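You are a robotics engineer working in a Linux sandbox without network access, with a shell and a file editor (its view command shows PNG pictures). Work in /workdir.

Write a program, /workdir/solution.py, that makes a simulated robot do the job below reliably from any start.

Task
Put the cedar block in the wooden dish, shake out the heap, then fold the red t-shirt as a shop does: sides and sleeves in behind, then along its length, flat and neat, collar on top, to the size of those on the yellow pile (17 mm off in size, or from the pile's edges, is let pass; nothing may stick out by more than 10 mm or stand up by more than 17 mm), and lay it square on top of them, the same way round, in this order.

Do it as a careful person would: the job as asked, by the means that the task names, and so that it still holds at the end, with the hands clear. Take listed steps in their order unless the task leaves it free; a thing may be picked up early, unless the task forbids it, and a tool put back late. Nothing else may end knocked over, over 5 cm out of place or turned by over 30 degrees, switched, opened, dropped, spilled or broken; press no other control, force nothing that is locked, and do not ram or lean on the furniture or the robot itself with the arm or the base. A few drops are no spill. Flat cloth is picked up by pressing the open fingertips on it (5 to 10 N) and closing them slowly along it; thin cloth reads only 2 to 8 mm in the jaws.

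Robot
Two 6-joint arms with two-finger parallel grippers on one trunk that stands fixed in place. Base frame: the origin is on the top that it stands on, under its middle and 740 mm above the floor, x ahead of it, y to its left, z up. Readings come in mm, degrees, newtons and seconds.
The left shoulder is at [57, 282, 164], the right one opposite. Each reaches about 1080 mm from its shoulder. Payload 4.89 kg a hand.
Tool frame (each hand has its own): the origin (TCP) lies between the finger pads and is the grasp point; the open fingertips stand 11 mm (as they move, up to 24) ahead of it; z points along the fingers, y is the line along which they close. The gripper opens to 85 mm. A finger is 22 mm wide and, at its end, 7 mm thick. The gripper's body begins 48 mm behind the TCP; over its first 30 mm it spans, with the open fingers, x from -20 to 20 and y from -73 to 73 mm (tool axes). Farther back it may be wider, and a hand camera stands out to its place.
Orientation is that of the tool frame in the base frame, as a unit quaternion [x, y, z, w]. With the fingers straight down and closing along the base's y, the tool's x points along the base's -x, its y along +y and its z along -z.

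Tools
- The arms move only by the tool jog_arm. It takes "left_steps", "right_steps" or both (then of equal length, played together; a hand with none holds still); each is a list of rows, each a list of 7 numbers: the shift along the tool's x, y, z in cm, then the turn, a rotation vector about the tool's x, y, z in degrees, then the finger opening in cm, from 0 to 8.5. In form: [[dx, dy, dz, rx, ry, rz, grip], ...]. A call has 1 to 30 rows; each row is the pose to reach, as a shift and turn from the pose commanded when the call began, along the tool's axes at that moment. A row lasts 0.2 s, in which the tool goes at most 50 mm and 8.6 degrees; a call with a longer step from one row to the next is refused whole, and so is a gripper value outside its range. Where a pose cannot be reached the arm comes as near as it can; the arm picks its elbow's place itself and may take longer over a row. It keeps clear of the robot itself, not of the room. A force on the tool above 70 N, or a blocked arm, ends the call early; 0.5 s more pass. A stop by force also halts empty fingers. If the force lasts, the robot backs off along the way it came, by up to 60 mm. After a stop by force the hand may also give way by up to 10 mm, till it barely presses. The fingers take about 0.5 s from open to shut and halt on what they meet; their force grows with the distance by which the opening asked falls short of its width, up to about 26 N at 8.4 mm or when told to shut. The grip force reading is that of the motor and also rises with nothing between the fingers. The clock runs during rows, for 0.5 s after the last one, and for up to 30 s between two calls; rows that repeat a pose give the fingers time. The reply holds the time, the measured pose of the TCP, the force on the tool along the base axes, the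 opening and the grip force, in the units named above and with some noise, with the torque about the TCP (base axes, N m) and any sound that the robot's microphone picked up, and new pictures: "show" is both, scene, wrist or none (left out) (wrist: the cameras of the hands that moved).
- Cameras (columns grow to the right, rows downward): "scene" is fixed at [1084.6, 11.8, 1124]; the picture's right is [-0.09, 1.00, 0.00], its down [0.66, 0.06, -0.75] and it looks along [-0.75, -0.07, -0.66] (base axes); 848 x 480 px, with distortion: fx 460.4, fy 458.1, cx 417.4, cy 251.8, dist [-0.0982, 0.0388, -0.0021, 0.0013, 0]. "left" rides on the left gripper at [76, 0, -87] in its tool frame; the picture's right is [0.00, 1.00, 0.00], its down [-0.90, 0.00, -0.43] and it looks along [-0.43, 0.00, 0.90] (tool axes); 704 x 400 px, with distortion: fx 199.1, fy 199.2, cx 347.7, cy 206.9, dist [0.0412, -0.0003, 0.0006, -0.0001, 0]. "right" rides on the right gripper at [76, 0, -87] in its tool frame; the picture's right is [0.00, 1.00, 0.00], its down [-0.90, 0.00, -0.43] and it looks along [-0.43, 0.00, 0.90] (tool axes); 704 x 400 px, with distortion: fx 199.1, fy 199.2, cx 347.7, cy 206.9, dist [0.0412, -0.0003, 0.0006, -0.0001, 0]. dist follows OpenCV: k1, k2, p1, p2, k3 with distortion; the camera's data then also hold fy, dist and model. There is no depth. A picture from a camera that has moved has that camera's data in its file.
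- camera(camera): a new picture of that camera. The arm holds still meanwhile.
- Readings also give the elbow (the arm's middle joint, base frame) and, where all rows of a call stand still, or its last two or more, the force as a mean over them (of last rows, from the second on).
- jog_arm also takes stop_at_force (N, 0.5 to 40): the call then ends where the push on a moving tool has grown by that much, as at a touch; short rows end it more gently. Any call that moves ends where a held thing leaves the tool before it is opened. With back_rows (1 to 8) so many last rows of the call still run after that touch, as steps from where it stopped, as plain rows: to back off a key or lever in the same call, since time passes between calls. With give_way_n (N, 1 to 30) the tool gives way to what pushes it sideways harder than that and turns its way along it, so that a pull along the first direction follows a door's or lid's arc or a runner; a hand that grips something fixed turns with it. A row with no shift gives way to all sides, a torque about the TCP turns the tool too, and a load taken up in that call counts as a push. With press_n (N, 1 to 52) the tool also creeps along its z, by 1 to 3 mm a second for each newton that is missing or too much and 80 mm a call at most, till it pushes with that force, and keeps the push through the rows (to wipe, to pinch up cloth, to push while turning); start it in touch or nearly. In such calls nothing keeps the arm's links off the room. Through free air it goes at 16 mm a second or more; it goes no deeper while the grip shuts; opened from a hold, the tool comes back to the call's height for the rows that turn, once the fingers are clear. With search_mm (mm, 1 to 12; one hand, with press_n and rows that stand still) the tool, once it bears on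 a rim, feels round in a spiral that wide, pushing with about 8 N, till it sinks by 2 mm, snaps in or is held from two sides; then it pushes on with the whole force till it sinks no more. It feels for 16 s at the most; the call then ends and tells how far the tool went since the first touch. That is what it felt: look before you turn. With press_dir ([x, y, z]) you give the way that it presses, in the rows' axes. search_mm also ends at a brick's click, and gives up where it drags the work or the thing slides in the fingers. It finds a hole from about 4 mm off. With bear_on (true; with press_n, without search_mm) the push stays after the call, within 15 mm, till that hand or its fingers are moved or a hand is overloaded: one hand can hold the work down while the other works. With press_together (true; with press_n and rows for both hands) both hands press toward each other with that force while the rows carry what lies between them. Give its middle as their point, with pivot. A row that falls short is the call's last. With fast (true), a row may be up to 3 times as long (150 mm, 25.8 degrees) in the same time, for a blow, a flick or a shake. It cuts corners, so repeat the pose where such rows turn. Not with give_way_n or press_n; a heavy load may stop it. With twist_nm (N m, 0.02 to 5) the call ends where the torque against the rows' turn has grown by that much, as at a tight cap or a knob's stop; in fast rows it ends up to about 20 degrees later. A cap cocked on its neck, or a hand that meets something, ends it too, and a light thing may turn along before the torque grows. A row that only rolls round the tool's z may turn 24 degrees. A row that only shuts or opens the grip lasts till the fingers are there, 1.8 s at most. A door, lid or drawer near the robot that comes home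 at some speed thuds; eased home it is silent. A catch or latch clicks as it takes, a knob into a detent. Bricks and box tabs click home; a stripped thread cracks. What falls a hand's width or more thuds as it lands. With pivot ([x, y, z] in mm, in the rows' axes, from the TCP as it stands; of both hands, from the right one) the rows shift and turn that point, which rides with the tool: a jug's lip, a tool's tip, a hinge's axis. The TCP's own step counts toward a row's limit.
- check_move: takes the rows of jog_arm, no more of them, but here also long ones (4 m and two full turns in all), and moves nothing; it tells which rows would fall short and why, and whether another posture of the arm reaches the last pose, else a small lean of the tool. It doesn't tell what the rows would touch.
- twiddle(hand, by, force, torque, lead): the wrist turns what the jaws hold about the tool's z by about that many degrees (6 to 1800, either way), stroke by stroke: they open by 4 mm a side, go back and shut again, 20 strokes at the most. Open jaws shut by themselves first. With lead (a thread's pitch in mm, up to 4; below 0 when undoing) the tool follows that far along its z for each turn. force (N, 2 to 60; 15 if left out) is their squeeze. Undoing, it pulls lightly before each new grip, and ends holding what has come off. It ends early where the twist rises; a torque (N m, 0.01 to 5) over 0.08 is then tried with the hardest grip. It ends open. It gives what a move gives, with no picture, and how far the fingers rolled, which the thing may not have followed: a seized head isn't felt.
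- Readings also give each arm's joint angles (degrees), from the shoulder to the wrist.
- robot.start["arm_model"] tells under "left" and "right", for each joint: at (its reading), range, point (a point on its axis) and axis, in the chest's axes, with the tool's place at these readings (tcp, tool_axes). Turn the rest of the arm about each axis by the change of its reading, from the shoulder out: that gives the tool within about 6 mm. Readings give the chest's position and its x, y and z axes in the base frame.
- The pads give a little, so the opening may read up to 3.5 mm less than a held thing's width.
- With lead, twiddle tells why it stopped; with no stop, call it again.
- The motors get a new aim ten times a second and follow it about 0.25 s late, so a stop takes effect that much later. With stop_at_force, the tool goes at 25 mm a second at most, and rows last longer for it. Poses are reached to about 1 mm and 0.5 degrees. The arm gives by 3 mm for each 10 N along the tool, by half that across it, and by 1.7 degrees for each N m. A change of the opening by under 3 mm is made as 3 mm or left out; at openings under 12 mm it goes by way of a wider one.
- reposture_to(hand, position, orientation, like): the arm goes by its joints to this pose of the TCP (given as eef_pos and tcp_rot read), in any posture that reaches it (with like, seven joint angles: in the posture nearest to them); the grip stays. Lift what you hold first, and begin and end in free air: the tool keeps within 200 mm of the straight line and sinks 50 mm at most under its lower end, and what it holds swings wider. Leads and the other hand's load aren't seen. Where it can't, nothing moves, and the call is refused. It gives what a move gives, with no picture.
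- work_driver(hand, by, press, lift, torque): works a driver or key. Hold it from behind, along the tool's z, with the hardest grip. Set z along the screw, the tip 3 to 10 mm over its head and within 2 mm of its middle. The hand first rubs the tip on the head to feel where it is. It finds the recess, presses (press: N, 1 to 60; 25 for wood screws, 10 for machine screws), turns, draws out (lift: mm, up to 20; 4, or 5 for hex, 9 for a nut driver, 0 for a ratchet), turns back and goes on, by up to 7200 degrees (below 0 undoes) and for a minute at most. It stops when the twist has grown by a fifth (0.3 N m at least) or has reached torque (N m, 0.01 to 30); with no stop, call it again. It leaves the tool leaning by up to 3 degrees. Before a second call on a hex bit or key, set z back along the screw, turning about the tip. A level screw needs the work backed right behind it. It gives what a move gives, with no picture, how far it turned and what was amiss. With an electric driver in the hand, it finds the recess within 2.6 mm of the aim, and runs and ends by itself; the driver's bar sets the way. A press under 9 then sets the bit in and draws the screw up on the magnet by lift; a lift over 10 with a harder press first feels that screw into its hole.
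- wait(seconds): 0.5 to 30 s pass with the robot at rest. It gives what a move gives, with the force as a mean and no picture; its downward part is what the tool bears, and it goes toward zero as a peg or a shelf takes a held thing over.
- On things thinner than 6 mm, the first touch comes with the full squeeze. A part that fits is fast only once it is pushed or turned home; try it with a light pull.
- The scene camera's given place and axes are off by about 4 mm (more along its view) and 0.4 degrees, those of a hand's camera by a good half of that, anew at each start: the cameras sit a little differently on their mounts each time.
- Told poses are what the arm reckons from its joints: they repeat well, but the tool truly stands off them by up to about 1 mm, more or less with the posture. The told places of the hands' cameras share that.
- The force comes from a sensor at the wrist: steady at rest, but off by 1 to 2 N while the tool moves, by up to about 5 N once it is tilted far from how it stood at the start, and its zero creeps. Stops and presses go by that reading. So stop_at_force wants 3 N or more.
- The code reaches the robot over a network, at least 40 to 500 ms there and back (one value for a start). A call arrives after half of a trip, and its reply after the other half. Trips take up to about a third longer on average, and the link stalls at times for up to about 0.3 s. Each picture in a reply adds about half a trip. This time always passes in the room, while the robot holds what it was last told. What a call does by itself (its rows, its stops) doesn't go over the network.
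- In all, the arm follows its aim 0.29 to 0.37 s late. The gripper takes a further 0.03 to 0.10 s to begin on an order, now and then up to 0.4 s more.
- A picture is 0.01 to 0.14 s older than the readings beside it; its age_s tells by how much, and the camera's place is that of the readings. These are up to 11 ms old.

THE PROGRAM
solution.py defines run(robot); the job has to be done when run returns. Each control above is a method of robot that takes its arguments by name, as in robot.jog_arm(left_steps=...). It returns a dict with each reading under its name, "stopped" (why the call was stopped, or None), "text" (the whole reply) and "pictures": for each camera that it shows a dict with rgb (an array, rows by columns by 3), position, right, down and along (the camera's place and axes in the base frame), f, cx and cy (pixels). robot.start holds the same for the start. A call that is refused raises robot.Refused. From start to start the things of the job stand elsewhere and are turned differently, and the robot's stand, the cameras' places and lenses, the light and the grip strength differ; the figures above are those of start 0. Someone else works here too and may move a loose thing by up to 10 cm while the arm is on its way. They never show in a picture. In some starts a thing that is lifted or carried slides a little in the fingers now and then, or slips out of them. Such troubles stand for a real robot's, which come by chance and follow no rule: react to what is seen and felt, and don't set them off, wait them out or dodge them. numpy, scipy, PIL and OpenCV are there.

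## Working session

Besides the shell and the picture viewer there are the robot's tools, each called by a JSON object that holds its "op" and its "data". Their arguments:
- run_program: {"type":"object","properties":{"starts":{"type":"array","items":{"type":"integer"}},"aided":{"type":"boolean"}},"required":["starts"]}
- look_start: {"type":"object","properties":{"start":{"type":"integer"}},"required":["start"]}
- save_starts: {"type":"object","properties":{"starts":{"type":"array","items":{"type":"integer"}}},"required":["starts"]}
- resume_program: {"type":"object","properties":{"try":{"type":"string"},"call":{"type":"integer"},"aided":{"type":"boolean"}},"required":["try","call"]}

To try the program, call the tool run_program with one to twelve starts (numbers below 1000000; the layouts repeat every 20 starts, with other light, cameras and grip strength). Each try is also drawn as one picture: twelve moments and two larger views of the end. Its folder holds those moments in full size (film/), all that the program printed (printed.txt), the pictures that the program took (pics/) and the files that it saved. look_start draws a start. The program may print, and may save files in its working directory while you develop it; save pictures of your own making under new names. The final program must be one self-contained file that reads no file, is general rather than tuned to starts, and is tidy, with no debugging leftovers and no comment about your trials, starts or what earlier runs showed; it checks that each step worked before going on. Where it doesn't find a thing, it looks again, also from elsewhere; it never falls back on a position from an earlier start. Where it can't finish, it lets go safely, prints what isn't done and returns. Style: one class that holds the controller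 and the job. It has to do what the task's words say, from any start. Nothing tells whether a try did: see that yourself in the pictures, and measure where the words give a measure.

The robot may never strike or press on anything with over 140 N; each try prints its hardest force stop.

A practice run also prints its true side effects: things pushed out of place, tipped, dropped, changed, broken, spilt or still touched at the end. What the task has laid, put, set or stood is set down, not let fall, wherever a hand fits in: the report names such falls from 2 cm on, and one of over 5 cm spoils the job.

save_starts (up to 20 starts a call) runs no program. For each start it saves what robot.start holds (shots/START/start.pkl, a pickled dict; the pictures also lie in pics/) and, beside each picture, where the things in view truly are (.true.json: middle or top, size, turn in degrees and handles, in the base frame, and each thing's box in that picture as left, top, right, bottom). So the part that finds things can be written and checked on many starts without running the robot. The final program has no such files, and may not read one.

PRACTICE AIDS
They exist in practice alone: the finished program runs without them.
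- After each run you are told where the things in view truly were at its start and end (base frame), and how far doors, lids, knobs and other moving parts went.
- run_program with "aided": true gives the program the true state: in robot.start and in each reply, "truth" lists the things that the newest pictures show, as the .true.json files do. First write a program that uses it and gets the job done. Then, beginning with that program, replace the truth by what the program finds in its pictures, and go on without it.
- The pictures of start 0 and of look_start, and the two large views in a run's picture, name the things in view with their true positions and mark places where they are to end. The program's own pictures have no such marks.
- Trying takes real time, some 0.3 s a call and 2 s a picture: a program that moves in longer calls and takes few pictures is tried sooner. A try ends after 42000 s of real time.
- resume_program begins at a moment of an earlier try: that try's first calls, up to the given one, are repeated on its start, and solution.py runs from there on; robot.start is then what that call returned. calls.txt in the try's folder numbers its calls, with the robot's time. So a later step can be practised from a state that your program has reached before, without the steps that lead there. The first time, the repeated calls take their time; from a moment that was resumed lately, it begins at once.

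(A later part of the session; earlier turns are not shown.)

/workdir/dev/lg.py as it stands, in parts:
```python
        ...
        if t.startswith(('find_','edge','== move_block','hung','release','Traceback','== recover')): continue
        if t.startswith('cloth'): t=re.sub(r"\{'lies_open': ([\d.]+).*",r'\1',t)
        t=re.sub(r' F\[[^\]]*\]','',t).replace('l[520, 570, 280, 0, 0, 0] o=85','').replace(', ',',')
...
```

View /workdir/pics/o.png

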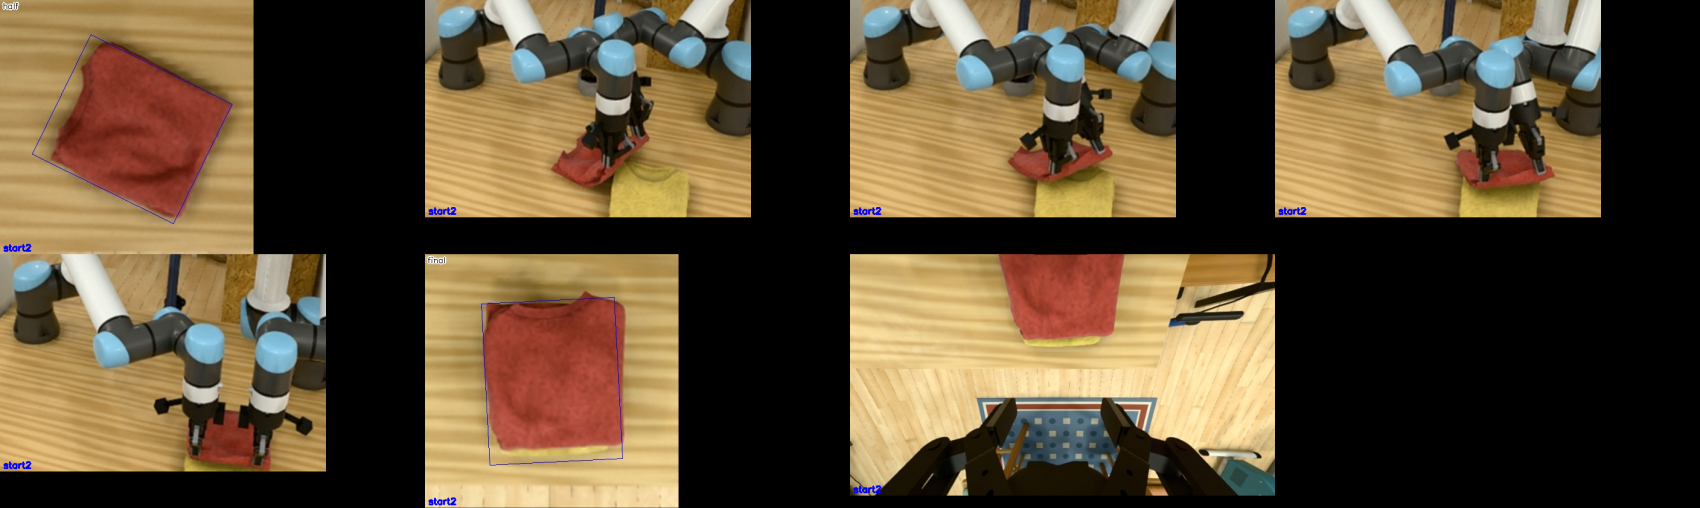

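```bash
cd /workdir && cat dev/lg.py; for k in $(ls runs | grep ^015 | sed 's/015_start//' | sort -n); do echo "--- $k"; grep -E "== |cloth top|setback|find_block|find_pile|find_dish" runs/015_start$k/log.txt | cut -c5-10,17-110 | sed "s/'own_c.*//; s/{'lies_open'://; s/'top_z'://" | grep -v find_ | tr '\n' '|' | sed 's/  */ /g; s/cloth //g; s/whole //g' | cut -c1-900; echo; done
```

```text
import sys,re
# compact log: lg.py run start...
for k in sys.argv[2:]:
    print('==',k); last=None; n=0
    for l in open(f'/workdir/runs/{sys.argv[1]}_start{k}/log.txt'):
        m=re.match(r'\s*(\d+)\s+(\d+)\s+(\d+) (.*)',l)
        if not m:
            if re.match(r'\w*(Error|Refused)|robot',l): print(l.strip()[:160])
            continue
        t=m[4]
        if t.startswith(('find_','edge','== move_block','hung','release','Traceback','== recover')): continue
        if t.startswith('cloth'): t=re.sub(r"\{'lies_open': ([\d.]+).*",r'\1',t)
        t=re.sub(r' F\[[^\]]*\]','',t).replace('l[520, 570, 280, 0, 0, 0] o=85','').replace(', ',',')
        if t[:40]==last: continue
        last=t[:40]; n+=1
        if n<48: print(m[1],t[:150])
--- 0
 6 == move_block| 42 top0.00 hem0.32 ov0.26 w32 dn CUT 0.2, 106, | 45 top0.00 hem0.36 ov0.24 w30 dn 0.2, 106, | 45 == draw_out| 81 top0.26 hem0.37 ov0.43 w26 dn 0.35, 48, | 81 == open_up| 127 top0.94 hem0.38 ov0.77 w31 UP 0.67, 25, | 127 == open_up| 169 top0.29 hem0.98 ov0.85 w41 dn 0.72, 25, | 169 == relayF| 200 == recover| 200 setback: the arms have no room for a move|

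--- 1
 4 == move_block| 32 top0.45 hem0.01 ov0.23 w31 UP CUT 0.21, 106, | 35 top0.00 hem0.42 ov0.23 w31 dn 0.21, 106, | 35 == draw_out| 66 top0.27 hem0.36 ov0.41 w27 dn 0.35, 46, | 66 == open_up| 106 top0.53 hem0.31 ov0.37 w22 dn 0.33, 45, | 106 == open_up| 143 top0.22 hem0.43 ov0.63 w38 UP 0.5, 32, | 143 == open_up| 183 top0.04 hem0.98 ov0.79 w34 dn 0.66, 41, | 183 == relayF| 222 == recover| 222 setback: an arm fell short of its pose| 223 top0.25 hem0.79 ov0.72 w17 dn CUT 0.9, 48, | 224 top0.41 hem0.79 ov0.79 w32 dn CUT 0.9, 48, | 224 == relayF| 226 == recover| 226 setback: an arm fell short of its pose| 227 top0.41 hem0.78 ov0.80 w33 dn CUT 0.9, 48, | 228 top0.41 hem0.78 ov0.80 w33 dn CUT 0.9, 48, | 228 == relayF| 229 == recover| 229 setback: an arm fell short of its pose| 230 top0.41 hem0.78 ov0.80 w33 dn CUT 0.9, 48, | 232 top0.41 hem0.78 ov0.80 w33 dn CUT 0.9, 48, | 232 == relayF| 233 == 

--- 2
 5 == move_block| 40 top0.00 hem0.31 ov0.23 w28 dn 0.2, 107, | 40 == draw_out| 73 top0.52 hem0.34 ov0.45 w25 dn 0.38, 40, | 73 == open_up| 117 top0.25 hem0.58 ov0.70 w38 UP 0.58, 41, | 117 == open_up| 158 top0.00 hem0.98 ov0.70 w23 dn 0.66, 42, | 158 == relayF| 214 top0.80 hem0.99 ov0.94 w15 dn 0.94, 32, | 214 == relayT| 252 top0.90 hem0.98 ov0.96 w14 UP 0.95, 27, |

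--- 4
 4 == move_block| 34 top0.56 hem0.00 ov0.19 w26 UP CUT 0.21, 106, | 36 top0.00 hem0.37 ov0.24 w29 dn 0.21, 106, | 36 == draw_out| 68 top0.55 hem0.36 ov0.54 w37 dn 0.39, 50, | 68 == open_up| 105 top0.47 hem0.53 ov0.71 w39 UP 0.54, 35, | 105 == open_up| 143 top0.70 hem0.64 ov0.89 w27 dn 0.79, 44, | 143 == open_up| 182 top0.67 hem0.37 ov0.75 w36 UP 0.61, 30, | 182 == open_up| 224 top0.22 hem0.95 ov0.85 w41 dn 0.71, 24, | 224 == relayF| 275 top0.83 hem0.96 ov0.93 w15 dn 0.89, 31, | 275 == relayT| 311 top0.94 hem0.94 ov0.96 w14 UP 0.95, 28, |

--- 6
 6 == move_block| 35 top0.49 hem0.00 ov0.36 w14 dn 0.2, 107, | 35 == draw_out| 40 == recover| 40 setback: an arm fell short of its pose| 44 top0.53 hem0.00 ov0.37 w14 dn 0.2, 100, | 44 == draw_out| 77 top0.00 hem0.56 ov0.38 w24 dn 0.29, 70, | 77 == open_up| 91 == recover| 91 setback: the is not in the left hand| 98 top0.00 hem0.57 ov0.37 w23 dn 0.29, 71, | 98 == open_up| 111 == recover| 111 setback: the is not in the left hand| 119 top0.00 hem0.58 ov0.38 w26 dn 0.3, 72, | 119 == open_up| 128 == recover| 128 setback: stopped in row 17 (right hand): the force on the tool passed its limit at 85 N (the r| 136 top0.00 hem0.58 ov0.37 w25 dn 0.3, 72, | 136 == open_up| 140 == recover| 140 setback: stopped in row 16 (left hand): the force on the tool passed its limit at 74 N (the re| 144 top0.00 hem0.59 ov0.38 w26 dn 0.3, 72, | 144 == open_up| 149 == recover| 149 setback: stopped in row 16 (left 

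--- 8
 4 == move_block| 30 top0.00 hem0.46 ov0.19 w34 dn CUT 0.21, 106, | 33 top0.58 hem0.00 ov0.23 w20 dn 0.21, 106, | 33 == draw_out| 60 top0.00 hem0.59 ov0.32 w27 dn 0.29, 62, | 60 == open_up| 101 == recover| 101 setback: the shirt is not to be seen| 107 top0.59 hem0.24 ov0.41 w39 dn 0.3, 48, | 107 == open_up| 148 top0.73 hem0.31 ov0.55 w32 dn 0.46, 38, | 148 == open_up| 169 == recover| 169 setback: the is not in the right hand| 193 top0.44 hem0.37 ov0.36 w28 dn 0.33, 44, | 193 == open_up| 232 top0.76 hem0.35 ov0.75 w34 UP 0.68, 26, | 232 == open_up| 270 top0.24 hem0.34 ov0.23 w38 dn CUT 0.83, 34, | 271 top0.24 hem0.34 ov0.26 w38 dn CUT 0.83, 34, | 271 == open_up| 272 == recover| 272 setback: an arm fell short of its pose| 273 top0.27 hem0.38 ov0.33 w27 dn CUT 0.83, 34, | 274 top0.27 hem0.35 ov0.36 w27 dn CUT 0.83, 34, | 274 == open_up|

--- 9
 4 == move_block| 31 top0.54 hem0.01 ov0.26 w34 UP CUT 0.21, 105, | 33 top0.00 hem0.39 ov0.23 w30 dn 0.21, 105, | 33 == draw_out| 64 top0.38 hem0.28 ov0.36 w45 dn 0.24, 64, | 64 == open_up| 104 == recover| 104 setback: the shirt is not to be seen| 107 == recover| 107 setback: the shirt is not to be seen| 111 == recover| 111 setback: the shirt is not to be seen| 114 == recover| 114 setback: the shirt is not to be seen| 118 == recover| 118 setback: the shirt is not to be seen| 122 == recover| 122 setback: the shirt is not to be seen| 125 == recover| 125 setback: the shirt is not to be seen|

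--- 10
 10 == move_block| 42 top0.57 hem0.04 ov0.28 w36 UP 0.2, 107, | 42 == draw_out| 72 top0.00 hem0.70 ov0.49 w25 dn 0.4, 45, | 72 == relayF|

--- 13
 5 == move_block| 40 top0.71 hem0.00 ov0.27 w29 UP 0.2, 107, | 40 == draw_out| 71 top0.53 hem0.36 ov0.49 w33 dn 0.38, 40, | 71 == open_up| 115 top0.79 hem0.38 ov0.76 w34 UP 0.64, 27, | 115 == open_up| 156 top0.00 hem0.98 ov0.83 w36 dn 0.71, 24, | 156 == relayF| 208 top0.85 hem0.98 ov0.93 w16 dn 0.89, 50, | 208 == relayT| 247 top0.91 hem0.97 ov0.95 w16 UP 0.94, 21, |

--- 14
 4 == move_block| 33 top0.49 hem0.00 ov0.29 w14 dn 0.21, 107, | 33 == draw_out| 68 top0.48 hem0.37 ov0.49 w35 dn 0.38, 47, | 68 == open_up| 110 top0.73 hem0.38 ov0.74 w32 UP 0.63, 33, | 110 == open_up| 149 top0.00 hem0.97 ov0.80 w32 dn 0.69, 28, | 149 == relayF| 205 top0.78 hem0.98 ov0.94 w17 dn 0.91, 34, | 205 == relayT| 240 top0.89 hem0.92 ov0.93 w15 UP 0.91, 29, |

--- 17
 4 == move_block| 29 == move_block| 39 setback: the block is not to be seen| 47 top0.00 hem0.32 ov0.25 w31 dn CUT 0.21, 106, | 48 top0.00 hem0.34 ov0.24 w29 dn 0.21, 106, | 48 == draw_out| 75 top0.00 hem0.55 ov0.48 w41 dn 0.38, 43, | 75 == open_up| 115 top0.92 hem0.38 ov0.77 w33 UP 0.65, 22, | 115 == open_up| 158 top0.00 hem0.97 ov0.80 w33 dn 0.68, 23, | 158 == relayF| 198 == recover| 198 setback: the shirt is not to be seen| 206 == recover| 206 setback: the shirt is not to be seen| 213 == recover| 213 setback: the shirt is not to be seen| 221 == recover| 221 setback: the shirt is not to be seen| 229 == recover| 229 setback: the shirt is not to be seen|

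--- 19
 4 == move_block| 34 top0.00 hem0.43 ov0.18 w30 dn CUT 0.21, 107, | 36 top0.00 hem0.38 ov0.24 w30 dn 0.21, 107, | 36 == draw_out| 68 top0.31 hem0.44 ov0.46 w49 dn 0.3, 60, | 68 == open_up| 110 top0.19 hem0.59 ov0.65 w35 UP 0.55, 41, | 110 == open_up| 148 top0.41 hem0.98 ov0.88 w40 dn 0.75, 34, | 148 == relayF| 182 == recover| 182 setback: an arm fell short of its pose| 194 top0.75 hem0.97 ov0.94 w16 UP 0.9, 29, | 194 == relayT| 236 top0.84 hem0.97 ov0.94 w16 UP 0.91, 34, |
```

```bash
cd /workdir && grep -h -i -E "someone|moved|slip" runs/015_start*/printed.txt runs/015_start*/log.txt | cut -c1-200 | head; for k in $(ls runs | grep ^015 | sed 's/015_start//' | sort -n); do echo "$k $(grep -E 'find_(block|dish|pile)' runs/015_start$k/log.txt | sed "s/.*find_//; s/'size.*//; s/{'middle'://; s/'angle'://; s/, /,/g" | tr '\n' ' ' | cut -c1-330)"; done
```

```text
FAIL Refused('row 1 steps farther than a row can; nothing moved') 80 853
Refused: row 1 steps farther than a row can; nothing moved
0 dish  [439,-494], 174.8, pile  [469,262], 169.4, block  [487,258], 95.2, block  [488,260], 93.8, dish None dish  [441,-495], 175.0, block  [438,-496], 180.0, 
1 dish  [476,-519], 161.6, pile  [419,161], 185.0, block  [435,154], 109.7, block  [432,155], 109.3, dish None dish  [475,-521], 161.6, block  [477,-520], 161.6, 
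2 dish  [494,-512], 171.3, pile  [453,226], 181.3, block  [475,229], 107.4, block  [470,228], 107.4, dish None dish  [496,-515], 172.1, block  [497,-513], 172.9, 
4 dish  [486,-528], 18.1, pile  [420,213], 180.0, block  [435,209], 102.5, block  [437,214], 102.5, dish None dish  [487,-527], 18.1, block  [486,-527], 18.4, 
6 dish  [318,-506], 10.4, pile None pile  [297,209], 214.3, block  [307,218], 135.0, block  [313,220], 137.7, dish None dish  [321,-503], 10.5, block  [318,-503], 10.6, 
8 dish  [477,-527], 180.0, pile  [457,220], 149.7, block  [466,214], 73.3, block  [465,213], 74.1, dish None dish  [480,-528], 178.6, block  [480,-524], 180.0, 
9 dish  [443,-481], 18.4, pile  [442,285], 201.1, block  [457,290], 125.0, block  [455,292], 124.8, dish None dish  [445,-482], 18.4, block  [446,-480], 17.5, 
10 dish  [278,-492], 164.1, pile None pile  [302,318], 201.8, block  [317,327], 126.3, block  [318,328], 125.5, dish None dish  [278,-494], 163.7, block  [280,-496], 163.6, 
13 dish  [451,-484], 36.1, pile  [448,158], 164.5, block  [460,148], 90.0, block  [464,149], 90.0, dish None dish  [453,-485], 36.0, block  [452,-480], 35.5, 
14 dish  [362,-508], 29.9, pile  [313,277], 171.5, block  [330,271], 96.3, block  [326,274], 95.2, dish None dish  [364,-509], 30.4, block  [363,-511], 30.3, 
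17 dish  [439,-484], 13.4, pile  [411,299], 163.4, block  [428,291], 90.0, block  [424,296], 90.0, dish None dish  [441,-483], 14.0, block  [442,-484], 13.2, block None block None block None block None dish  [441,-483], 13.6, block  [442,-484], 14.0, 
19 dish  [428,-478], 160.8, pile  [399,117], 186.2, block  [411,116], 111.8, block  [377,135], 110.2, block  [335,157], 110.6, block  [333,158], 110.2, dish None dish  [430,-484], 158.2, block  [431,-479], 160.3, 
```

```bash
cd /workdir && ls && wc -l src/* dev/*.py dev/exp/* && cat src/a_head.py
```

```text
dev
log.txt
pics
runs
shots
solution.py
src
start0
   244 src/a_head.py
   221 src/b_see.py
   457 src/c_job.py
   164 dev/base.py
     5 dev/build.py
    29 dev/calib.py
    30 dev/cam.py
    19 dev/draw.py
    57 dev/dry.py
    27 dev/e1.py
    31 dev/feas.py
    28 dev/fit.py
    18 dev/kin.py
    13 dev/lay.py
    16 dev/lg.py
     8 dev/lib.py
    14 dev/show.py
    73 dev/vis.py
    57 dev/wrap.py
     3 dev/exp/block.py
    34 dev/exp/calib.py
     7 dev/exp/d1.py
    12 dev/exp/d3.py
   204 dev/exp/foldlib.py
     3 dev/exp/t1.py
     4 dev/exp/unfold.py
  1778 total
"""Put the block in the dish, shake out the red t-shirt, fold it and lay it on the yellow pile.

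Lengths are in mm and angles in degrees, in the base frame. A hand's pose is seven numbers:
the place of the fingertips (x, y, z), the yaw of the tool (the fingers close at right angles
to it), the lean of the wrist away from the upright (along x and y) and the finger opening.
"""
from contextlib import suppress
from types import SimpleNamespace

import cv2
import numpy as np
from scipy import ndimage
from scipy.spatial.transform import Rotation

HANDS = ("left", "right")


def vec(*numbers):
    return np.array(numbers, float)


def heading(angle):
    angle = np.radians(angle)
    return np.stack([np.cos(angle), np.sin(angle)], -1)


def bearing(direction):
    return np.degrees(np.arctan2(direction[..., 1], direction[..., 0]))


def wrap(angle):
    return (angle + 180) % 360 - 180


def length(vector):
    return np.linalg.norm(vector, axis=-1)


def unit(vector):
    return vector / np.maximum(length(vector), 1e-9)[..., None]


def leftward(direction):
    return np.stack([-direction[..., 1], direction[..., 0]], -1)


def pose(place, height, yaw, opening=0.0, lean=(0.0, 0.0)):
    return vec(place[0], place[1], height, yaw, lean[0], lean[1], opening)


def changed(old, rise=0.0, shift=(0.0, 0.0), opening=None):
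    return pose(old[:2] + shift, old[2] + rise, old[3], old[6] if opening is None else opening, old[4:6])


def along(corners, step):
    """Points spread evenly along a chain of corners."""
    points = []
    for a, b in zip(corners, corners[1:]):
        count = max(1, round(length(b - a) / step))
        points += [a + (b - a) * (k + 0.5) / count for k in range(count)]
    return np.array(points)


# ---------------------------------------------------------------------------- the arms

SHOULDER = vec(60, -420, 164)
JOINT_RANGE = np.array([[-170, 170], [-95, 112], [2, 158], [-66, 273], [15, 165], [-175, 175]])
# Each link is a row of balls between two points of the arm:
# the points, the stretch between them that it covers, the radii at its ends, the count.
LINKS = {"foot": ((0, 1), (0, 1), (72, 72), 2), "shoulder": ((1, 2), (0, 1.07), (82, 93), 3),
         "upper arm": ((2, 3), (0.2, 0.53), (54, 64), 3), "elbow cap": ((2, 3), (0.69, 0.89), (74, 107), 3),
         "elbow": ((4, 3), (0, 0.6), (70, 70), 2), "forearm": ((4, 5), (0.15, 0.9), (52, 56), 7),
         "wrist": ((5, 6), (0, 0.8), (62, 75), 3), "knuckle": ((6, 7), (0.45, 0.96), (40, 51), 2),
         "hand": ((7, 8), (0.2, 1.3), (42, 38), 6), "camera": ((9, 9), (0, 0), (25, 25), 1),
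         "fingers": ((10, 11), (0, 1), (22, 22), 2)}
BALL_MIX = np.array([np.eye(12)[a] * (1 - f) + np.eye(12)[b] * f
                     for (a, b), stretch, _, count in LINKS.values() for f in np.linspace(*stretch, count)])
BALL_RADIUS = np.concatenate([np.linspace(*radii, count) for _, _, radii, count in LINKS.values()])
BALL_LINK = np.repeat(np.arange(len(LINKS)), [link[3] for link in LINKS.values()])
LEANS = np.array([(x, y) for x in range(-56, 57, 8) for y in range(-56, 57, 8) if np.hypot(x, y) <= 57], float)
HOVER = 22
HALF_WAY_DOWN = vec(0, 0, HOVER / 2, 0, 0, 0, 0)


def finger_reach(opening):
    """How far the fingertips stand ahead of the TCP."""
    return 24 - 57 * (1 - np.sqrt(1 - ((opening / 2 - 5) / 57) ** 2))


def tilting(lean):
    lean = np.radians(lean)
    return Rotation.from_rotvec(np.stack([-lean[..., 1], lean[..., 0], 0 * lean[..., 0]], -1)).as_matrix()


def tool_frames(poses):
    """TCP places and tool axes (as columns) of a list of poses."""
    upright = np.zeros((len(poses), 3, 3))
    upright[:, :2, 0] = -heading(poses[:, 3])
    upright[:, :2, 1] = heading(poses[:, 3] + 90)
    upright[:, 2, 2] = -1
    axes = tilting(poses[:, 4:6]) @ upright
    return poses[:, :3] - axes[..., 2] * finger_reach(poses[:, 6:]), axes


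def arm_shape(hand, poses):
    """Balls that cover the arm in its elbow-up posture, and the room left to its joints' ends."""
    def dot(a, b):
        return (a * b).sum(1)

    tcp, axes = tool_frames(poses)
    side = -1 if hand == "left" else 1
    mirror, up = vec(1, side, 1), vec(0, 0, 1)
    tool_x, tool_z = axes[..., 0] * mirror, axes[..., 2] * mirror
    wrist = tcp * mirror - 242 * tool_z
    radius = np.maximum(length((wrist - SHOULDER)[:, :2]), 1)
    pan = np.radians(bearing(wrist - SHOULDER)) - np.arcsin(np.minimum(134 / radius, 1))
    out = np.stack([np.cos(pan), np.sin(pan), 0 * pan], 1)
    inward = np.cross(up, out)
    knuckle = unit(np.cross(tool_z, inward))
    reach, rise = dot(wrist - 100 * knuckle - SHOULDER, out), (wrist - 100 * knuckle - SHOULDER)[:, 2]
    cosine = (reach ** 2 + rise ** 2 - 425 ** 2 - 392 ** 2) / (2 * 425 * 392)
    bend = np.arccos(np.clip(cosine, -1, 1))
    lift = np.arctan2(reach, rise) - np.arctan2(392 * np.sin(bend), 425 + 392 * np.cos(bend))
    joints = np.degrees(np.stack([
        pan, lift, bend, lift + bend + np.arctan2(knuckle[:, 2], dot(knuckle, out)),
        np.arccos(np.clip(dot(tool_z, inward), -1, 1)),
        np.arctan2(dot(np.cross(tool_x, knuckle), tool_z), -dot(tool_x, knuckle))], 1))
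    joints[:, 5] += 360 * np.round((joints[:, 0] - side * poses[:, 3] - joints[:, 5]) / 360)
    room = 5 * np.minimum(joints - JOINT_RANGE[:, 0], JOINT_RANGE[:, 1] - joints).min(1)
    room = np.minimum.reduce([room, radius - 160, (0.96 - cosine) * 300])
    shoulder = SHOULDER + 0 * out
    elbow = shoulder + 425 * (np.sin(lift)[:, None] * out + np.cos(lift)[:, None] * up)
    chain = [shoulder - 100 * up, shoulder, shoulder + 138 * inward, elbow + 138 * inward, elbow,
             shoulder + reach[:, None] * out + rise[:, None] * up, wrist - 100 * knuckle, wrist]
    on_tool = [(0, 0, -70), (76, 0, -87), (0, 42, -45), (0, -42, -45)]
    points = [p * mirror for p in chain] + [tcp + axes @ vec(*p) for p in on_tool]
    return (BALL_MIX @ np.stack(points, 1)).astype(np.float32), room


def ball_gap(balls, others, mine=slice(None), theirs=slice(None)):
    a, b = balls[..., mine, :], others[..., theirs, :]
    squares = (a * a).sum(-1)[..., None] + (b * b).sum(-1)[..., None, :] - 2 * a @ np.swapaxes(b, -1, -2)
    gaps = np.sqrt(np.maximum(squares, 0)) - (BALL_RADIUS[mine][:, None] + BALL_RADIUS[theirs]).astype(np.float32)
    return gaps.min((-1, -2))


def arm_room(hand, poses, table_edge):
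    """The arm's balls and their least distance from its own body, the mast, the top and the room.

    The bench stands between a wall on the left and a pillar on the right.
    """
    balls, room = arm_shape(hand, poses)
    x, y, z = np.moveaxis(balls, -1, 0)
    behind = min(table_edge - 625, 0)
    wall = np.hypot(np.maximum(x - behind + 65, 0), np.maximum(477 - y, 0))
    pillar = np.hypot(np.maximum(x - behind - 70, 0), np.maximum(y + 532, 0))
    mast = np.minimum(np.hypot(x - 25 + 0.236 * z, y) - 28, length(balls - vec(0, 0, 50)) - 60)
    moving = BALL_LINK >= 2
    gaps = [(np.minimum.reduce([wall, pillar, mast]) - BALL_RADIUS)[:, moving].min(1),
            (z - BALL_RADIUS)[:, moving & (BALL_LINK <= 7)].min(1) - 35,
            ball_gap(balls, balls, BALL_LINK >= 7, BALL_LINK <= 3), room]
    return balls, np.minimum.reduce(gaps)


def best_leans(hand, path, fixed, others, table_edge):
    """Lean the wrist along a path of poses, as little as keeps the arm clear of everything."""
    options = np.repeat(path[:, None], len(LEANS), 1)
    astray = length(LEANS - path[:, None, 4:6])
    options[..., 4:6] = LEANS
    balls, room = arm_room(hand, options.reshape(-1, 7), table_edge)
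    balls = balls.reshape(len(path), len(LEANS), -1, 3)
    room = np.minimum(room.reshape(len(path), -1), ball_gap(balls, others[:, None]) - 8)
    cost = astray ** 2 / 10 + np.maximum(16 - room, 0) ** 2 * 4
    cost[fixed] = 1e4 * astray[fixed] ** 2
    change = length(LEANS[:, None] - LEANS)
    change = change ** 2 * np.where(change < 12, 0.3, 30)
    total, came_from = cost[0], []
    for row in cost[1:]:
        came_from.append((total + change).argmin(1))
        total = row + (total + change).min(1)
    picks = [total.argmin()]
    for previous in came_from[::-1]:
        picks.append(previous[picks[-1]])
    leaned = path.copy()
    leaned[~fixed, 4:6] = ndimage.gaussian_filter1d(LEANS[picks[::-1]], 0.7, axis=0, mode="nearest")[~fixed]
    leaned[~fixed, 2] = np.maximum(leaned[:, 2], 3 + 15 * np.sin(np.radians(length(leaned[:, 4:6]))))[~fixed]
    return leaned


def pair_room(paths, table_edge):
    """The least clearance of the two arms, pose by pose."""
    (left, left_room), (right, right_room) = (arm_room(hand, paths[hand], table_edge) for hand in HANDS)
    return np.minimum.reduce([left_room, right_room, ball_gap(left, right) - 8])


def line_of(pair):
    """Bearing from the right hand's place to the left hand's; 90 is the natural one."""
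    return wrap(bearing(pair[..., 0, :2] - pair[..., 1, :2]) - 90) + 90


def stance_options(places, height, yaws, pitches, opening):
    """For each place, the poses with any of its yaws and any lean about the fingers' line."""
    options = np.zeros((len(places), yaws.shape[1], len(pitches), 7))
    options[..., :2] = places[:, None, None]
    options[..., 2] = height + 9 * abs(np.sin(np.radians(pitches)))
    options[..., 3] = yaws[..., None]
    options[..., 4:6] = heading(yaws)[:, :, None] * pitches[:, None]
    options[..., 6] = opening
    return options.reshape(len(places), -1, 7)


def cramp(room):
    return np.maximum(22 - room, 0) ** 2 / 8 + 1000 * (room < 4)


def best_stances(pairs, height, table_edge, twists=(0,), pitches=(0, 20, -20), opening=32):
    """For pairs of places: both hands' poses, closing across the line between them, and their cost."""
    options, balls, costs = [], [], []
    for index, hand in enumerate(HANDS):
        yaws = line_of(pairs)[:, None] + vec(*twists) - 180 * (hand == "left")
        options.append(stance_options(pairs[:, index], height, yaws, vec(*pitches), opening))
        shape, room = arm_room(hand, options[-1].reshape(-1, 7) + HALF_WAY_DOWN, table_edge)
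        balls.append(shape.reshape(len(pairs), -1, len(BALL_RADIUS), 3))
        liking = (np.minimum(abs(vec(*twists)), 30)[:, None] / 10 + vec(*pitches) ** 2 / 40).ravel()
        costs.append(cramp(room).reshape(len(pairs), -1) + liking)
    total = costs[0][:, :, None] + costs[1][:, None] + cramp(ball_gap(balls[0][:, :, None], balls[1][:, None]) - 8)
    rows = np.arange(len(pairs))
    left, right = np.unravel_index(total.reshape(len(pairs), -1).argmin(1), total.shape[1:])
    return np.stack([options[0][rows, left], options[1][rows, right]], 1), total[rows, left, right]


def spread(corners, counts):
    """Poses between corners, so many for each leg, with the first corner in front."""
    legs = [np.linspace(a, b, count + 1)[1:] for a, b, count in zip(corners, corners[1:], counts)]
    return np.vstack([corners[:1]] + legs)


def rows_needed(path, step, turn):
    tcp, axes = tool_frames(path)
    turns = Rotation.from_matrix(np.swapaxes(axes[:-1], 1, 2) @ axes[1:]).magnitude()
    need = np.maximum.reduce([length(np.diff(tcp, axis=0)) / step, np.degrees(turns) / turn,
                              abs(np.diff(path[:, 3])) / turn])
    return np.maximum(np.ceil(need - 1e-6), 1).astype(int)
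```

```bash
cd /workdir && cat src/b_see.py
```

```text
# ---------------------------------------------------------------------------- the pictures

CELL = 2.0
CORNER = vec(-200, -780)
GRID = np.stack(np.meshgrid(np.arange(CORNER[0], 780, CELL), np.arange(CORNER[1], 560, CELL), indexing="ij"), -1)


def plan_view(picture, height):
    """A picture as seen from straight above on a level plane.

    Gives redness, yellowness and brightness, each relative to the bare top, and where it saw.
    """
    rays = np.dstack([GRID, np.full(GRID.shape[:2], float(height))]) - picture["position"]
    depth = np.maximum(rays @ picture["along"], 1e-3)
    x, y = rays @ picture["right"] / depth, rays @ picture["down"] / depth
    k1, k2, p1, p2, k3 = picture["dist"]
    r2 = np.minimum(x * x + y * y, 6)
    gain = 1 + k1 * r2 + k2 * r2 ** 2 + k3 * r2 ** 3
    column = picture["cx"] + picture["f"] * (x * gain + 2 * p1 * x * y + p2 * (r2 + 2 * x * x))
    row = picture["cy"] + picture["fy"] * (y * gain + p1 * (r2 + 2 * y * y) + 2 * p2 * x * y)
    rgb = np.asarray(picture["rgb"])
    seen = (r2 < 6) & (column > 2) & (column < rgb.shape[1] - 3) & (row > 3) & (row < 0.75 * rgb.shape[0])
    column, row = (np.where(seen, a, -9).astype(np.float32) for a in (column, row))
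    image = cv2.remap(rgb, column, row, cv2.INTER_LINEAR).astype(np.float32)
    logs = np.log(image + 6)
    colour = np.dstack([logs[..., 0] - logs[..., 1], logs[..., 1] - logs[..., 2], logs.mean(-1)])
    wood = colour[seen & (GRID[..., 0] < 650) & (abs(GRID[..., 1] + 100) < 550)]
    wood = wood[wood[:, 2] > np.percentile(wood[:, 2], 90) - 0.45]
    colour -= np.median(wood, 0)
    fingers = (row > 0.54 * rgb.shape[0]) & (colour[..., 2] < -1.0) & (colour[..., 0] < 0.1)
    return colour, seen & ~fingers


def cells(points):
    return (np.asarray(points, float) - CORNER) / CELL


def sample(field, points):
    return ndimage.map_coordinates(field.astype(np.float32, copy=False), np.moveaxis(cells(points), -1, 0),
                                   order=1, mode="nearest")


def painted(outline):
    image = np.zeros(GRID.shape[:2], np.uint8)
    cv2.fillPoly(image, [np.round(cells(outline)[:, ::-1] * 8).astype(np.int32)], 1, shift=3)
    return image > 0


def depth_in(mask):
    """Distance from the mask's border: positive inside, negative outside."""
    inside, outside = (cv2.distanceTransform(m.astype(np.uint8), cv2.DIST_L2, 5) for m in (mask, ~mask))
    return np.where(mask, inside - 0.5, 0.5 - np.minimum(outside, 999)) * CELL


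def patches(mask, least_area):
    """The connected parts of a mask with their holes filled, largest first."""
    mask = cv2.morphologyEx(mask.astype(np.uint8), cv2.MORPH_OPEN, np.ones((3, 3), np.uint8))
    count, labels, stats, _ = cv2.connectedComponentsWithStats(mask, connectivity=4)
    order = sorted(range(1, count), key=lambda k: -stats[k, cv2.CC_STAT_AREA])
    return [painted(border(labels == k)) for k in order if stats[k, cv2.CC_STAT_AREA] * CELL ** 2 >= least_area]


def border(mask):
    """The mask's outline, running anticlockwise."""
    contours = cv2.findContours(mask.astype(np.uint8), cv2.RETR_EXTERNAL, cv2.CHAIN_APPROX_NONE)[0]
    points = CORNER + max(contours, key=len)[:, 0, ::-1] * CELL
    return points if cv2.contourArea(points.astype(np.float32), True) > 0 else points[::-1]


def tips(mask):
    """The places where the mask's outline turns outward sharply."""
    outline = ndimage.gaussian_filter1d(border(mask), 2, axis=0, mode="wrap")
    turn = wrap(bearing(np.roll(outline, -13, 0) - outline) - bearing(outline - np.roll(outline, 13, 0)))
    return outline[(turn > 30) & (turn == ndimage.maximum_filter1d(turn, 25, mode="wrap"))]


def inside(depth, place, margin):
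    """The point nearest to a place that lies so far inside the mask."""
    points = GRID[depth >= min(margin, depth.max())]
    return points[length(points - place).argmin()]


def is_red(colour):
    return (colour[..., 0] > 0.30) & (colour[..., 1] < 0.05 + 0.25 * colour[..., 0])


def is_yellow(colour):
    return colour @ vec(-2, 1, 0.15) > 0.19


def rectangle(mask):
    """The box round a mask: its middle, the bearing of its long side and its size."""
    middle, (a, b), angle = cv2.minAreaRect(border(mask).astype(np.float32))
    return SimpleNamespace(middle=vec(*middle), angle=angle if a > b else angle + 90, mask=mask,
                           size=vec(max(a, b), min(a, b)) + CELL)


def in_box(box, points):
    """Points as seen from a box: along its length and across it."""
    return (points - box.middle) @ np.stack([heading(box.angle), heading(box.angle + 90)], 1)


def best_box(mask, seen, size, slack):
    """The well-filled box of about the given size that lies wholly in view, if there is one."""
    boxes = [rectangle(patch) for patch in patches(mask & seen, 0.4 * size.prod())]
    boxes = [box for box in boxes if (abs(box.size - size) < slack).all() and in_view(box.mask, seen)
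             and box.mask.sum() * CELL ** 2 > 0.75 * box.size.prod()]
    return min(boxes, key=lambda box: length(box.size - size), default=None)


def in_view(mask, seen):
    return (ndimage.binary_dilation(mask, iterations=3) & ~mask & ~seen).sum() < 40


def front_edge(first, second):
    """The top ends where two views from different places no longer agree on its plane."""
    band = (GRID[0, :, 1] > -400) & (GRID[0, :, 1] < -20)
    grains, both = [], True
    for picture in (first, second):
        colour, seen = plan_view(picture, 0)
        grain = ndimage.gaussian_filter(colour[..., 2], (1, 3)) - ndimage.gaussian_filter(colour[..., 2], (4, 12))
        grains.append(grain[:, band])
        both = both & ndimage.binary_erosion(seen, iterations=6)[:, band]
    a, b = (g * both - (g * both).mean(1, keepdims=True) for g in grains)
    agreement = 2 * (a * b).sum(1) / ((a * a + b * b).sum(1) + 1e-9)
    usable = (GRID[:, 0, 0] > 330) & (both.mean(1) > 0.4)
    return GRID[np.argmax(np.cumsum((agreement - 0.6) * usable)), 0, 0]


# ---------------------------------------------------------------------------- the shirt's pattern

# Half of the flat shirt, as (up from the hem, out from the middle).
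HEM, ARMPIT, CUFF_LOW, CUFF_TIP, SHOULDER_SEAM = vec(0, 148), vec(256, 148), vec(248, 184), vec(318, 241), vec(390, 136)
NECKLINE = np.array([(405, 94), (416, 64), (434, 51), (425, 0)], float)
MOTIF = vec(290, 0)
FLIP = vec(1, -1)


def both_halves(points):
    return np.vstack([points, points[::-1] * FLIP])


SHIRT = both_halves(np.vstack([HEM, ARMPIT, CUFF_LOW, CUFF_TIP, SHOULDER_SEAM, NECKLINE]))
TRUNK = both_halves(np.vstack([HEM, ARMPIT, SHOULDER_SEAM, NECKLINE]))
TOP_EDGE = both_halves(along(np.vstack([SHOULDER_SEAM, NECKLINE]), 10))
HEM_EDGE = both_halves(along(np.vstack([vec(0, 0), HEM, vec(235, 148)]), 10))
TRUNK_EDGE = np.vstack([TOP_EDGE, HEM_EDGE])
FOLDED = both_halves(np.vstack([vec(205, 0), vec(205, 94), NECKLINE]))


def warp_terms(points):
    u, v = (points[..., 0] - 215) / 200, points[..., 1] / 200
    return np.stack([u, v, u * v, u * u, v * v], -1)


def placed(fit, points):
    """Where points of the pattern lie, for a fit (x, y, heading in radians, ten terms of warp)."""
    points = np.asarray(points, float)
    local = points - vec(215, 0) + warp_terms(points) @ fit[3:].reshape(2, 5).T
    up = heading(np.degrees(fit[2]))
    return fit[:2] + local[..., :1] * up + local[..., 1:] * leftward(up)


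def fit_edge(depth, edge, fit, give=1.0):
    """Slide, turn and slightly warp a part of the pattern's outline onto the border of a mask."""
    terms, fit = warp_terms(edge), fit.copy()
    for reach, stiffness in ((30, 120), (20, 40), (20, 20), (12, 8), (12, 4), (8, 2.4), (8, 1.6), (6, 1.2), (6, 1.2)):
        points = placed(fit, edge)
        miss = sample(depth, points)
        normal = np.stack([sample(depth, points + d) - sample(depth, points - d) for d in 3 * np.eye(2)], -1) / 6
        up = heading(np.degrees(fit[2]))
        jacobian = np.column_stack([normal, (normal * leftward(points - fit[:2])).sum(1) / 200,
                                    terms * (normal @ up)[:, None], terms * (normal @ leftward(up))[:, None]])
        weight = 1 / (1 + (miss / reach) ** 2)
        hold = np.r_[np.full(3, 0.01), np.full(10, stiffness / give)]
        step = np.linalg.solve(jacobian.T @ (jacobian * weight[:, None]) + np.diag(hold),
                               -jacobian.T @ (weight * miss) - hold * np.r_[0, 0, 0, fit[3:]])
        step[2] /= 200
        fit += step
    return fit


def match(depth, points, slack=8):
    return np.exp(-(sample(depth, points) / slack) ** 2).mean(-1)


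def rigid(place, angle):
    return np.r_[place, np.radians(angle), np.zeros(10)]




def seeds(depth, outline, edge, anchor, count=5):
    """Unwarped fits that put one point of the pattern on the outline and best match an edge."""
    angles = np.arange(0, 360, 6)
    up = heading(angles)[:, None]
    points = np.vstack([edge[::2], vec(215, 0)]) - anchor
    points = outline[:, None, None] + points[:, :1] * up + points[:, 1:] * leftward(up)
    score = match(depth, points[:, :, :-1], 14) * (sample(depth, points[:, :, -1]) > -40)
    score *= score == ndimage.maximum_filter(score, 7, mode="wrap")
    best = zip(*np.unravel_index(np.argsort(-score, None)[:count], score.shape))
    return [rigid(points[i, k, -1], angles[k]) for i, k in best]


def read_shirt(colour, mask):
    """Fit the pattern to the cloth, and tell how well its top and its hem match and which face is up."""
    depth, outline = depth_in(mask), border(mask)[::5]
    starts = [fit for edge, anchor in ((HEM_EDGE, vec(0, 0)), (TRUNK_EDGE, vec(0, 0)), (TRUNK_EDGE, NECKLINE[-1]))
              for fit in seeds(depth, outline, edge, anchor)]
    motif = (colour[..., 1] - colour[..., 0] > 0.1) & (depth > 6)
    readings = []
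    for start in starts:
        fit = fit_edge(depth, TRUNK_EDGE, start)
        whole = painted(placed(fit, along(np.vstack([SHIRT, SHIRT[0]]), 25)))
        shirt = SimpleNamespace(mask=mask, depth=depth, fit=fit, face_up=motif.sum() * CELL ** 2 > 500,
                                top=match(depth, placed(fit, TOP_EDGE)), hem=match(depth, placed(fit, HEM_EDGE)),
                                overlap=(whole & mask).sum() / (whole | mask).sum(), warp=length(fit[3:]))
        astray = length(GRID[motif].mean(0) - placed(fit, MOTIF)) if shirt.face_up else 0
        shirt.score = shirt.top / 2 + shirt.hem + shirt.overlap - shirt.warp / 200 - min(max(astray - 30, 0) / 150, 0.5)
        readings.append(shirt)
    return max(readings, key=lambda shirt: shirt.score)
```

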